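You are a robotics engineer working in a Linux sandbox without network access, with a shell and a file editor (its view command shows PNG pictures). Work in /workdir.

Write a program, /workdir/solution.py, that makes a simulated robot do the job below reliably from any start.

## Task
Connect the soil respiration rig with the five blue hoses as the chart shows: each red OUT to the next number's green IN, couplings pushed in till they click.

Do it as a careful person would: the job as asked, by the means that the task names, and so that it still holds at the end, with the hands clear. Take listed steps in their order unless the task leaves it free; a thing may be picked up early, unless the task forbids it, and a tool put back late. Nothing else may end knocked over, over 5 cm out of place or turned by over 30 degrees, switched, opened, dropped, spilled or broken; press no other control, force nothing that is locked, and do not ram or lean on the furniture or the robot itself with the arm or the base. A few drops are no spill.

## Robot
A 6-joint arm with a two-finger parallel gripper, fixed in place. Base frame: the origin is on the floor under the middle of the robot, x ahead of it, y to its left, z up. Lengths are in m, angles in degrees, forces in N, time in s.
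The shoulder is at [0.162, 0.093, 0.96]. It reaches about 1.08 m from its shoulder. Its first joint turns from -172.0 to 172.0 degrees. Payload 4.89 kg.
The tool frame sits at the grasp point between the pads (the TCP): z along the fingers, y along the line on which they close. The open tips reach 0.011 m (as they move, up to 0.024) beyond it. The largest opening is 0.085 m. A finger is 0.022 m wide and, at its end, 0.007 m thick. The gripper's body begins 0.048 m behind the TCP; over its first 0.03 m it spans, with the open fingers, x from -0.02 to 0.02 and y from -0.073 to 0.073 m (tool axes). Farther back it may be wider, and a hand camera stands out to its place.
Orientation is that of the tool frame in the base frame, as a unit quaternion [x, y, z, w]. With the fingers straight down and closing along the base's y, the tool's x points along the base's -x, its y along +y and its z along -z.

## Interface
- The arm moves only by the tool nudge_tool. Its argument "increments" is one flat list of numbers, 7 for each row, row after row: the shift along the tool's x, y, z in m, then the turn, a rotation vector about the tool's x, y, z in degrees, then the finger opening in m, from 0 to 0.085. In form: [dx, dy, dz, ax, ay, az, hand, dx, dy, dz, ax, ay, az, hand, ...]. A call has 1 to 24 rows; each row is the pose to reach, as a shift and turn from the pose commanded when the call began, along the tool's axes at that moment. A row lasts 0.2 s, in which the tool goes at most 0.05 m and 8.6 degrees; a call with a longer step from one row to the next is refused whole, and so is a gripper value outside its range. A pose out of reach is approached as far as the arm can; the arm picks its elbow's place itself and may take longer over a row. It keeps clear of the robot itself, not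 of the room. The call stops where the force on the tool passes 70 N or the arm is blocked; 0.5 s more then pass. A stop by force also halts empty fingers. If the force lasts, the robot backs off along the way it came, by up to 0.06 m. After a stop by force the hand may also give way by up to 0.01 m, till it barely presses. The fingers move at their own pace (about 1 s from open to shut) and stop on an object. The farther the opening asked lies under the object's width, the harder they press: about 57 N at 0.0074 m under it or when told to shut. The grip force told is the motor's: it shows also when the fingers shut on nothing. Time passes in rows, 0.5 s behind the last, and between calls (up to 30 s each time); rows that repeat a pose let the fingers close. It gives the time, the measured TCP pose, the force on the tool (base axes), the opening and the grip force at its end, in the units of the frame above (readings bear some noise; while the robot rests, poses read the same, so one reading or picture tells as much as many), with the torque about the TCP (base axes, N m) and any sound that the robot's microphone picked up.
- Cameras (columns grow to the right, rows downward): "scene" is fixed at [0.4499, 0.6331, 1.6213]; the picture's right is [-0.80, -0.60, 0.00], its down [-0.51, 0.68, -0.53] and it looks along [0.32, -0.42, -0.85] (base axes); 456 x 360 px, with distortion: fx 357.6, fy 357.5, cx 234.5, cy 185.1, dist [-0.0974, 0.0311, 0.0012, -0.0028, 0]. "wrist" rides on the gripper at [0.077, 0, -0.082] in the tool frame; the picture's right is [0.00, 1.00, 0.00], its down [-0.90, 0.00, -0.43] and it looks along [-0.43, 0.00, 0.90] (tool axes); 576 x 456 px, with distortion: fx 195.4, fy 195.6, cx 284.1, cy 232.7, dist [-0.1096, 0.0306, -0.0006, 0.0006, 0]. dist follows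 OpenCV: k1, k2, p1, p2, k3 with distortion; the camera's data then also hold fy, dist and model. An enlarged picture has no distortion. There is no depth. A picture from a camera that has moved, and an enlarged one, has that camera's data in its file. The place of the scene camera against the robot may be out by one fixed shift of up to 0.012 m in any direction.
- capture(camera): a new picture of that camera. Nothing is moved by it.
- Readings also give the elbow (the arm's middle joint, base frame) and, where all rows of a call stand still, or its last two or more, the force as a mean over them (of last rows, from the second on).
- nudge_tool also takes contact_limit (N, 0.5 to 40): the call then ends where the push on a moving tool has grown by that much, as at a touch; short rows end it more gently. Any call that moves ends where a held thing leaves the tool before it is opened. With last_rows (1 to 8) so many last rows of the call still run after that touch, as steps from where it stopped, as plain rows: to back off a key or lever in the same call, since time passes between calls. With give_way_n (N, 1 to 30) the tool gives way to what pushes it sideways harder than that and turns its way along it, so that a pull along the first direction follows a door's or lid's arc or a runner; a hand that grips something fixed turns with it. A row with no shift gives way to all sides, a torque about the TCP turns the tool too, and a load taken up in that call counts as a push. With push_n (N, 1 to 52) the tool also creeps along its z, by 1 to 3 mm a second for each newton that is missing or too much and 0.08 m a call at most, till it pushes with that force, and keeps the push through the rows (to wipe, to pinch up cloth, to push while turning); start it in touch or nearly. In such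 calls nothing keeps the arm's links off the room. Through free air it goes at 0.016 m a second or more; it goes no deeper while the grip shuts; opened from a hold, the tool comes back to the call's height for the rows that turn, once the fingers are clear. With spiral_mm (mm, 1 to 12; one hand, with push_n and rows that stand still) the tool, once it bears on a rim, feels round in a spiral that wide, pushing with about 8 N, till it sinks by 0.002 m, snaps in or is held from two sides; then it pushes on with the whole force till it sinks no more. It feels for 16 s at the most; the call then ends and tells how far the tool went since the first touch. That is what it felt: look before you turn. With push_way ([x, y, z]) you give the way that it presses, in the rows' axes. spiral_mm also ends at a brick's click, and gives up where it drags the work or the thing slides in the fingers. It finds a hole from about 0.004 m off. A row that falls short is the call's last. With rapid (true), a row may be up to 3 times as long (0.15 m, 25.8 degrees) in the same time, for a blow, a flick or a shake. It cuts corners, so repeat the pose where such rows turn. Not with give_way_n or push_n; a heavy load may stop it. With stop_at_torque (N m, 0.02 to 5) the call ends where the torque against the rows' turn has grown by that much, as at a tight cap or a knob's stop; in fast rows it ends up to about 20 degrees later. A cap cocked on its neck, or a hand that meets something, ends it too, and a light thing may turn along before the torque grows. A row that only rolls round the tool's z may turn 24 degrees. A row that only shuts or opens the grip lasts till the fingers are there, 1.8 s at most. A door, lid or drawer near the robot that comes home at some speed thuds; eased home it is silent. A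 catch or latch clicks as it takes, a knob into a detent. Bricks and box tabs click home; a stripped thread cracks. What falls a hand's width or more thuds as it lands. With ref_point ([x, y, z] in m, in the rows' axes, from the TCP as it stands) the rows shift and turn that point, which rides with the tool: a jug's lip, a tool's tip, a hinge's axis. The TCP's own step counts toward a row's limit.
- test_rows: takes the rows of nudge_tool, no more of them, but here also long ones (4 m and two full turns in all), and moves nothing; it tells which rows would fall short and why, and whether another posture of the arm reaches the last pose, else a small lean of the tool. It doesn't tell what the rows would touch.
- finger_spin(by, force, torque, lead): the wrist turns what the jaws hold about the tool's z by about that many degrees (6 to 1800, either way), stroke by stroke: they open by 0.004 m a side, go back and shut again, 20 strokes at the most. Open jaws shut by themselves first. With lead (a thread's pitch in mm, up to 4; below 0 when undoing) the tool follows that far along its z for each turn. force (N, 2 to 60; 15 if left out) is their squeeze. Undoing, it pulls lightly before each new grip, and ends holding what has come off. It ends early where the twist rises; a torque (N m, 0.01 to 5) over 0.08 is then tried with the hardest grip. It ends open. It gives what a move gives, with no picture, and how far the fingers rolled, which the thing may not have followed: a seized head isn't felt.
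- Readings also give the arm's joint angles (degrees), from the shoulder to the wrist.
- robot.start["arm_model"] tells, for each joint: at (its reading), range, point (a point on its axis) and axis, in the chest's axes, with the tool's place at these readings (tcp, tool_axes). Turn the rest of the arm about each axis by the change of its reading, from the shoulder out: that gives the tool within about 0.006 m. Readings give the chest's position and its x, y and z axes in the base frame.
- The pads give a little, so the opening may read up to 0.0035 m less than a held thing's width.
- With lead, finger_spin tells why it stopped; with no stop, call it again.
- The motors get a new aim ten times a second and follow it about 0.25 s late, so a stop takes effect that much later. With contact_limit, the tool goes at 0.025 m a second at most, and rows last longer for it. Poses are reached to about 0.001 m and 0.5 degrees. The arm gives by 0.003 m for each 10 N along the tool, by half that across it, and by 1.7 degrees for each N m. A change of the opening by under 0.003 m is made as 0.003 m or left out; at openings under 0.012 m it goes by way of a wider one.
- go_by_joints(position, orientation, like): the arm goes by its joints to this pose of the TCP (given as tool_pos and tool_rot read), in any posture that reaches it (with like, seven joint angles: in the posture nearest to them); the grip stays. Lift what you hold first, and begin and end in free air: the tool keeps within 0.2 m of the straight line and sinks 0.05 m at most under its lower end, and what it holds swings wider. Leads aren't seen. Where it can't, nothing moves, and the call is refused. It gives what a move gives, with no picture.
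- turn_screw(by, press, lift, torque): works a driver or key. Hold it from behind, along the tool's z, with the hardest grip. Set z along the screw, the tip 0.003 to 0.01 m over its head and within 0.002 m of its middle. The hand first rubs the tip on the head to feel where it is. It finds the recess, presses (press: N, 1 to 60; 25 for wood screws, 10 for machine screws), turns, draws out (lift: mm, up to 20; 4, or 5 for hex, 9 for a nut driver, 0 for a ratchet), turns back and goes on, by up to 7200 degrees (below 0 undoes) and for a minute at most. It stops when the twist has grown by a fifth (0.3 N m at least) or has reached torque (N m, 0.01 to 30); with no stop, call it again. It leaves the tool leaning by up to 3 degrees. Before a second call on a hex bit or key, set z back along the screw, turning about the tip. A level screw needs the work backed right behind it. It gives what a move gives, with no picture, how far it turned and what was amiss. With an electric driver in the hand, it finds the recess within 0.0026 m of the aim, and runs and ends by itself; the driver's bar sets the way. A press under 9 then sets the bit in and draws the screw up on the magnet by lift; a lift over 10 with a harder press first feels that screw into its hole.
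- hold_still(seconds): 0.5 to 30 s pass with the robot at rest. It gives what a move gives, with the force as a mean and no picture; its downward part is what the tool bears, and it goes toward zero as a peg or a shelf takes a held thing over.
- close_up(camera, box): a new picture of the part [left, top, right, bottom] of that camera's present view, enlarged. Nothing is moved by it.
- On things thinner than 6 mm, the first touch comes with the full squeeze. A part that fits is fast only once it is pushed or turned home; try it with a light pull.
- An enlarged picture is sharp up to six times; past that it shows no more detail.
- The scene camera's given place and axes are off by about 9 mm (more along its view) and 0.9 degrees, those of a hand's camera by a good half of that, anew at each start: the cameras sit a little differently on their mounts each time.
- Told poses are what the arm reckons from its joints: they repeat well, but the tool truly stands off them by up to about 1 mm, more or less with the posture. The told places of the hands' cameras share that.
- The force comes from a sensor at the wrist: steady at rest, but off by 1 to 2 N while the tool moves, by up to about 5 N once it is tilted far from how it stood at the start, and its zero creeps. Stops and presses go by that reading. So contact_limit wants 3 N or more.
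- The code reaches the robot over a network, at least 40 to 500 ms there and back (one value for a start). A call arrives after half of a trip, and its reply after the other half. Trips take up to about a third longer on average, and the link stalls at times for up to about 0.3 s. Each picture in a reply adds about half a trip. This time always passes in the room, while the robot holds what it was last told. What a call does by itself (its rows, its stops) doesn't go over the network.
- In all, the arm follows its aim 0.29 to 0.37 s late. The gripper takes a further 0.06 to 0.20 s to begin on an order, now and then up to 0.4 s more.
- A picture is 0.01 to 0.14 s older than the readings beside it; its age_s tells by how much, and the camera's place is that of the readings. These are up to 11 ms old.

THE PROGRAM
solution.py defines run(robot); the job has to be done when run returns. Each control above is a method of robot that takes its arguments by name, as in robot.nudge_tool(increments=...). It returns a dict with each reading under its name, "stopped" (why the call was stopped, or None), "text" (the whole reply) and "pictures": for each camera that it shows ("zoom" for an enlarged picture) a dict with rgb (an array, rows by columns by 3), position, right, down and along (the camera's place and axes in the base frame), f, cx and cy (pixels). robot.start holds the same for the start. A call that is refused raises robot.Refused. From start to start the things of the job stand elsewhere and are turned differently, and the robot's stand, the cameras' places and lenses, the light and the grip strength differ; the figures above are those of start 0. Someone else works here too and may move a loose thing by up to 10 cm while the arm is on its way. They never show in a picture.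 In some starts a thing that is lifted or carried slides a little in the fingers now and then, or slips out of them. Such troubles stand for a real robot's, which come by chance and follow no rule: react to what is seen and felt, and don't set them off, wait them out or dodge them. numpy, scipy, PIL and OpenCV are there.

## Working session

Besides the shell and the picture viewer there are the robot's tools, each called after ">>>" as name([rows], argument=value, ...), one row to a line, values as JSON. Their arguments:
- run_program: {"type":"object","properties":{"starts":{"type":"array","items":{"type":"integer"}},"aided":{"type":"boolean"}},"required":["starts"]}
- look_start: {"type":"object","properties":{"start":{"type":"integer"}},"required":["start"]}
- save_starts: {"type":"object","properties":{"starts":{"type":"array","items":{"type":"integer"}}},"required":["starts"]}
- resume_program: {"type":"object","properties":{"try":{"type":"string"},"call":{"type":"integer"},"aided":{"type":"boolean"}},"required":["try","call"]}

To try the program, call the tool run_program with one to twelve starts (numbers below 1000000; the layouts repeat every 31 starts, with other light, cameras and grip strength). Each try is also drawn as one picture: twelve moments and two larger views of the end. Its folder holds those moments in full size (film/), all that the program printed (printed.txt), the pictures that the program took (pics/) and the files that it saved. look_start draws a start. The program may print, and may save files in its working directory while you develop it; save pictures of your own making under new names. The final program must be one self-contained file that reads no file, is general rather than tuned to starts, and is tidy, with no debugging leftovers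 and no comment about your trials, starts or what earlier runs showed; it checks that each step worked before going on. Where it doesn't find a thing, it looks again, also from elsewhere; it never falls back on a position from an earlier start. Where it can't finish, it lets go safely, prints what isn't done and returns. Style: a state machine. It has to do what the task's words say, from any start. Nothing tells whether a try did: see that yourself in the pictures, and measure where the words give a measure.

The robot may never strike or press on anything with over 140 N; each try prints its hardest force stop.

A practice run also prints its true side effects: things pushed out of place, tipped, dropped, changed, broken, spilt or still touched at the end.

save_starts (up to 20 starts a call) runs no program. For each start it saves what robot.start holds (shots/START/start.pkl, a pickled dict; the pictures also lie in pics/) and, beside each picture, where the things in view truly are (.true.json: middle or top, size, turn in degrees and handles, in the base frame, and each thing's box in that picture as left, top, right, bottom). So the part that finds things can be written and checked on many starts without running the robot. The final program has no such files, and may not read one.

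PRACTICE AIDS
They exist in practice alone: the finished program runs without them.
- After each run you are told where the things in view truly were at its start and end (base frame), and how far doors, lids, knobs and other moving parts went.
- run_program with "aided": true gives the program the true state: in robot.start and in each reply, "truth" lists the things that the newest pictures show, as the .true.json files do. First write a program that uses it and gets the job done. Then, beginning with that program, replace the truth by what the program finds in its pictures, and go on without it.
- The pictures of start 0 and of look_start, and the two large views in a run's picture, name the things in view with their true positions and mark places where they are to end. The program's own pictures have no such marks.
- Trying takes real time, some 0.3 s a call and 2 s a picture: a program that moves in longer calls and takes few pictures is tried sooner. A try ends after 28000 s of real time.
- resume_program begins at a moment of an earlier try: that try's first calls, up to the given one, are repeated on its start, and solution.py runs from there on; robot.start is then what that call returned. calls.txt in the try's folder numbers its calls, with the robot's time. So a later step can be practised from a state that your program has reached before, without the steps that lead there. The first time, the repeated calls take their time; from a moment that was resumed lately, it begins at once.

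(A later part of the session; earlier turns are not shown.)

View /workdir/pics/m.png

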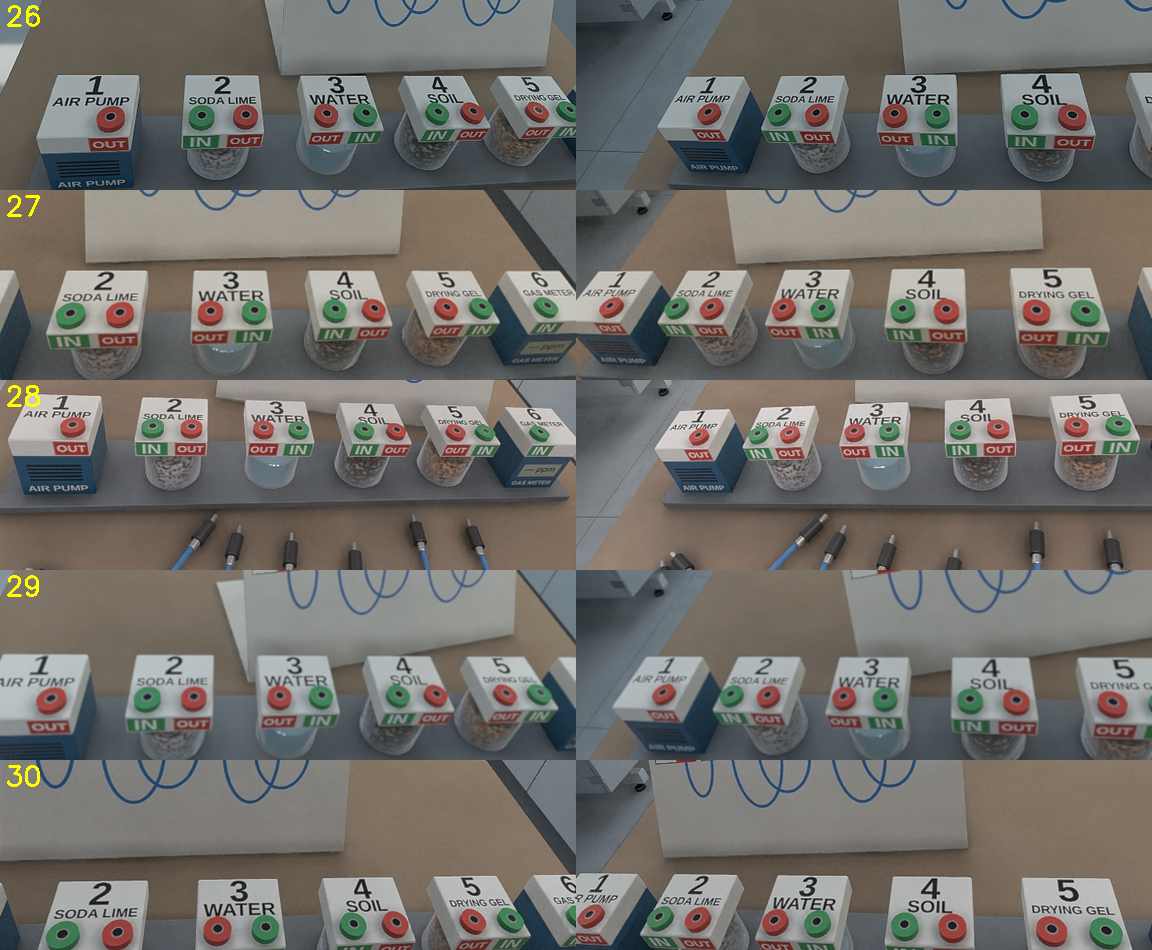

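View /workdir/pics/m2.png

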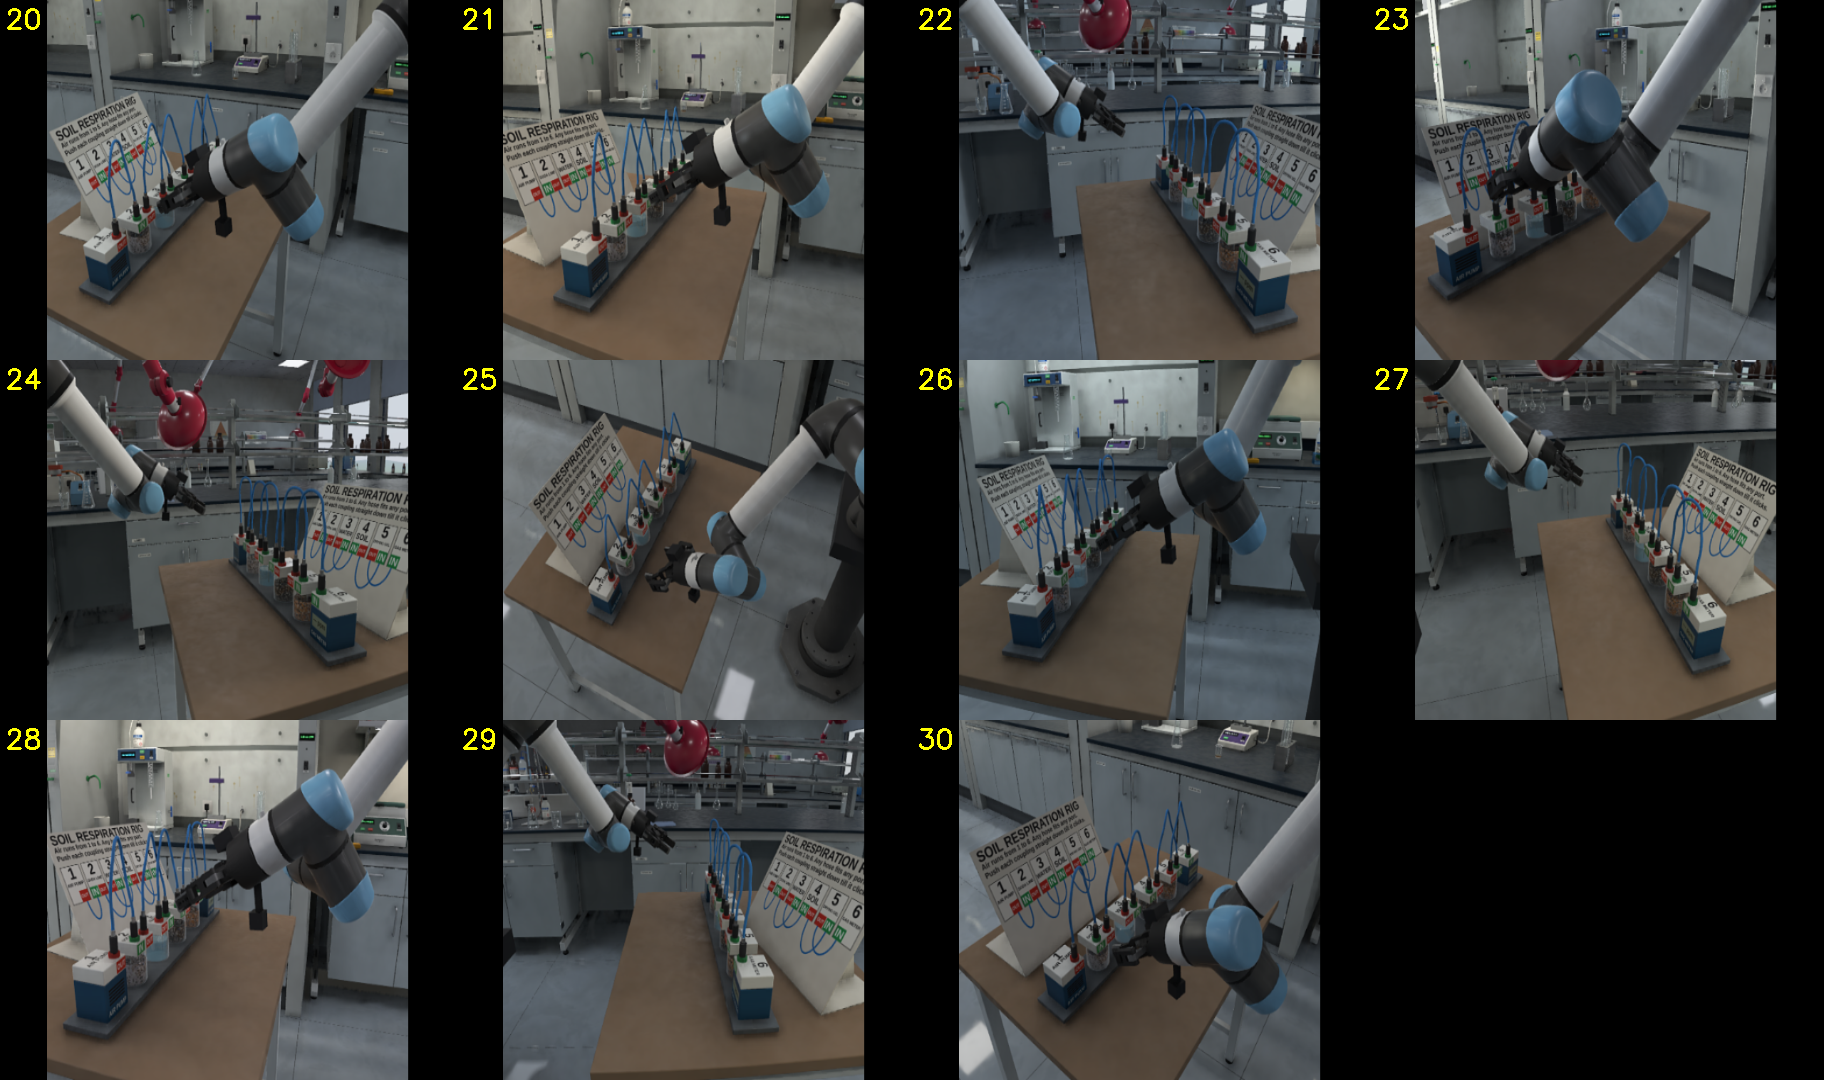

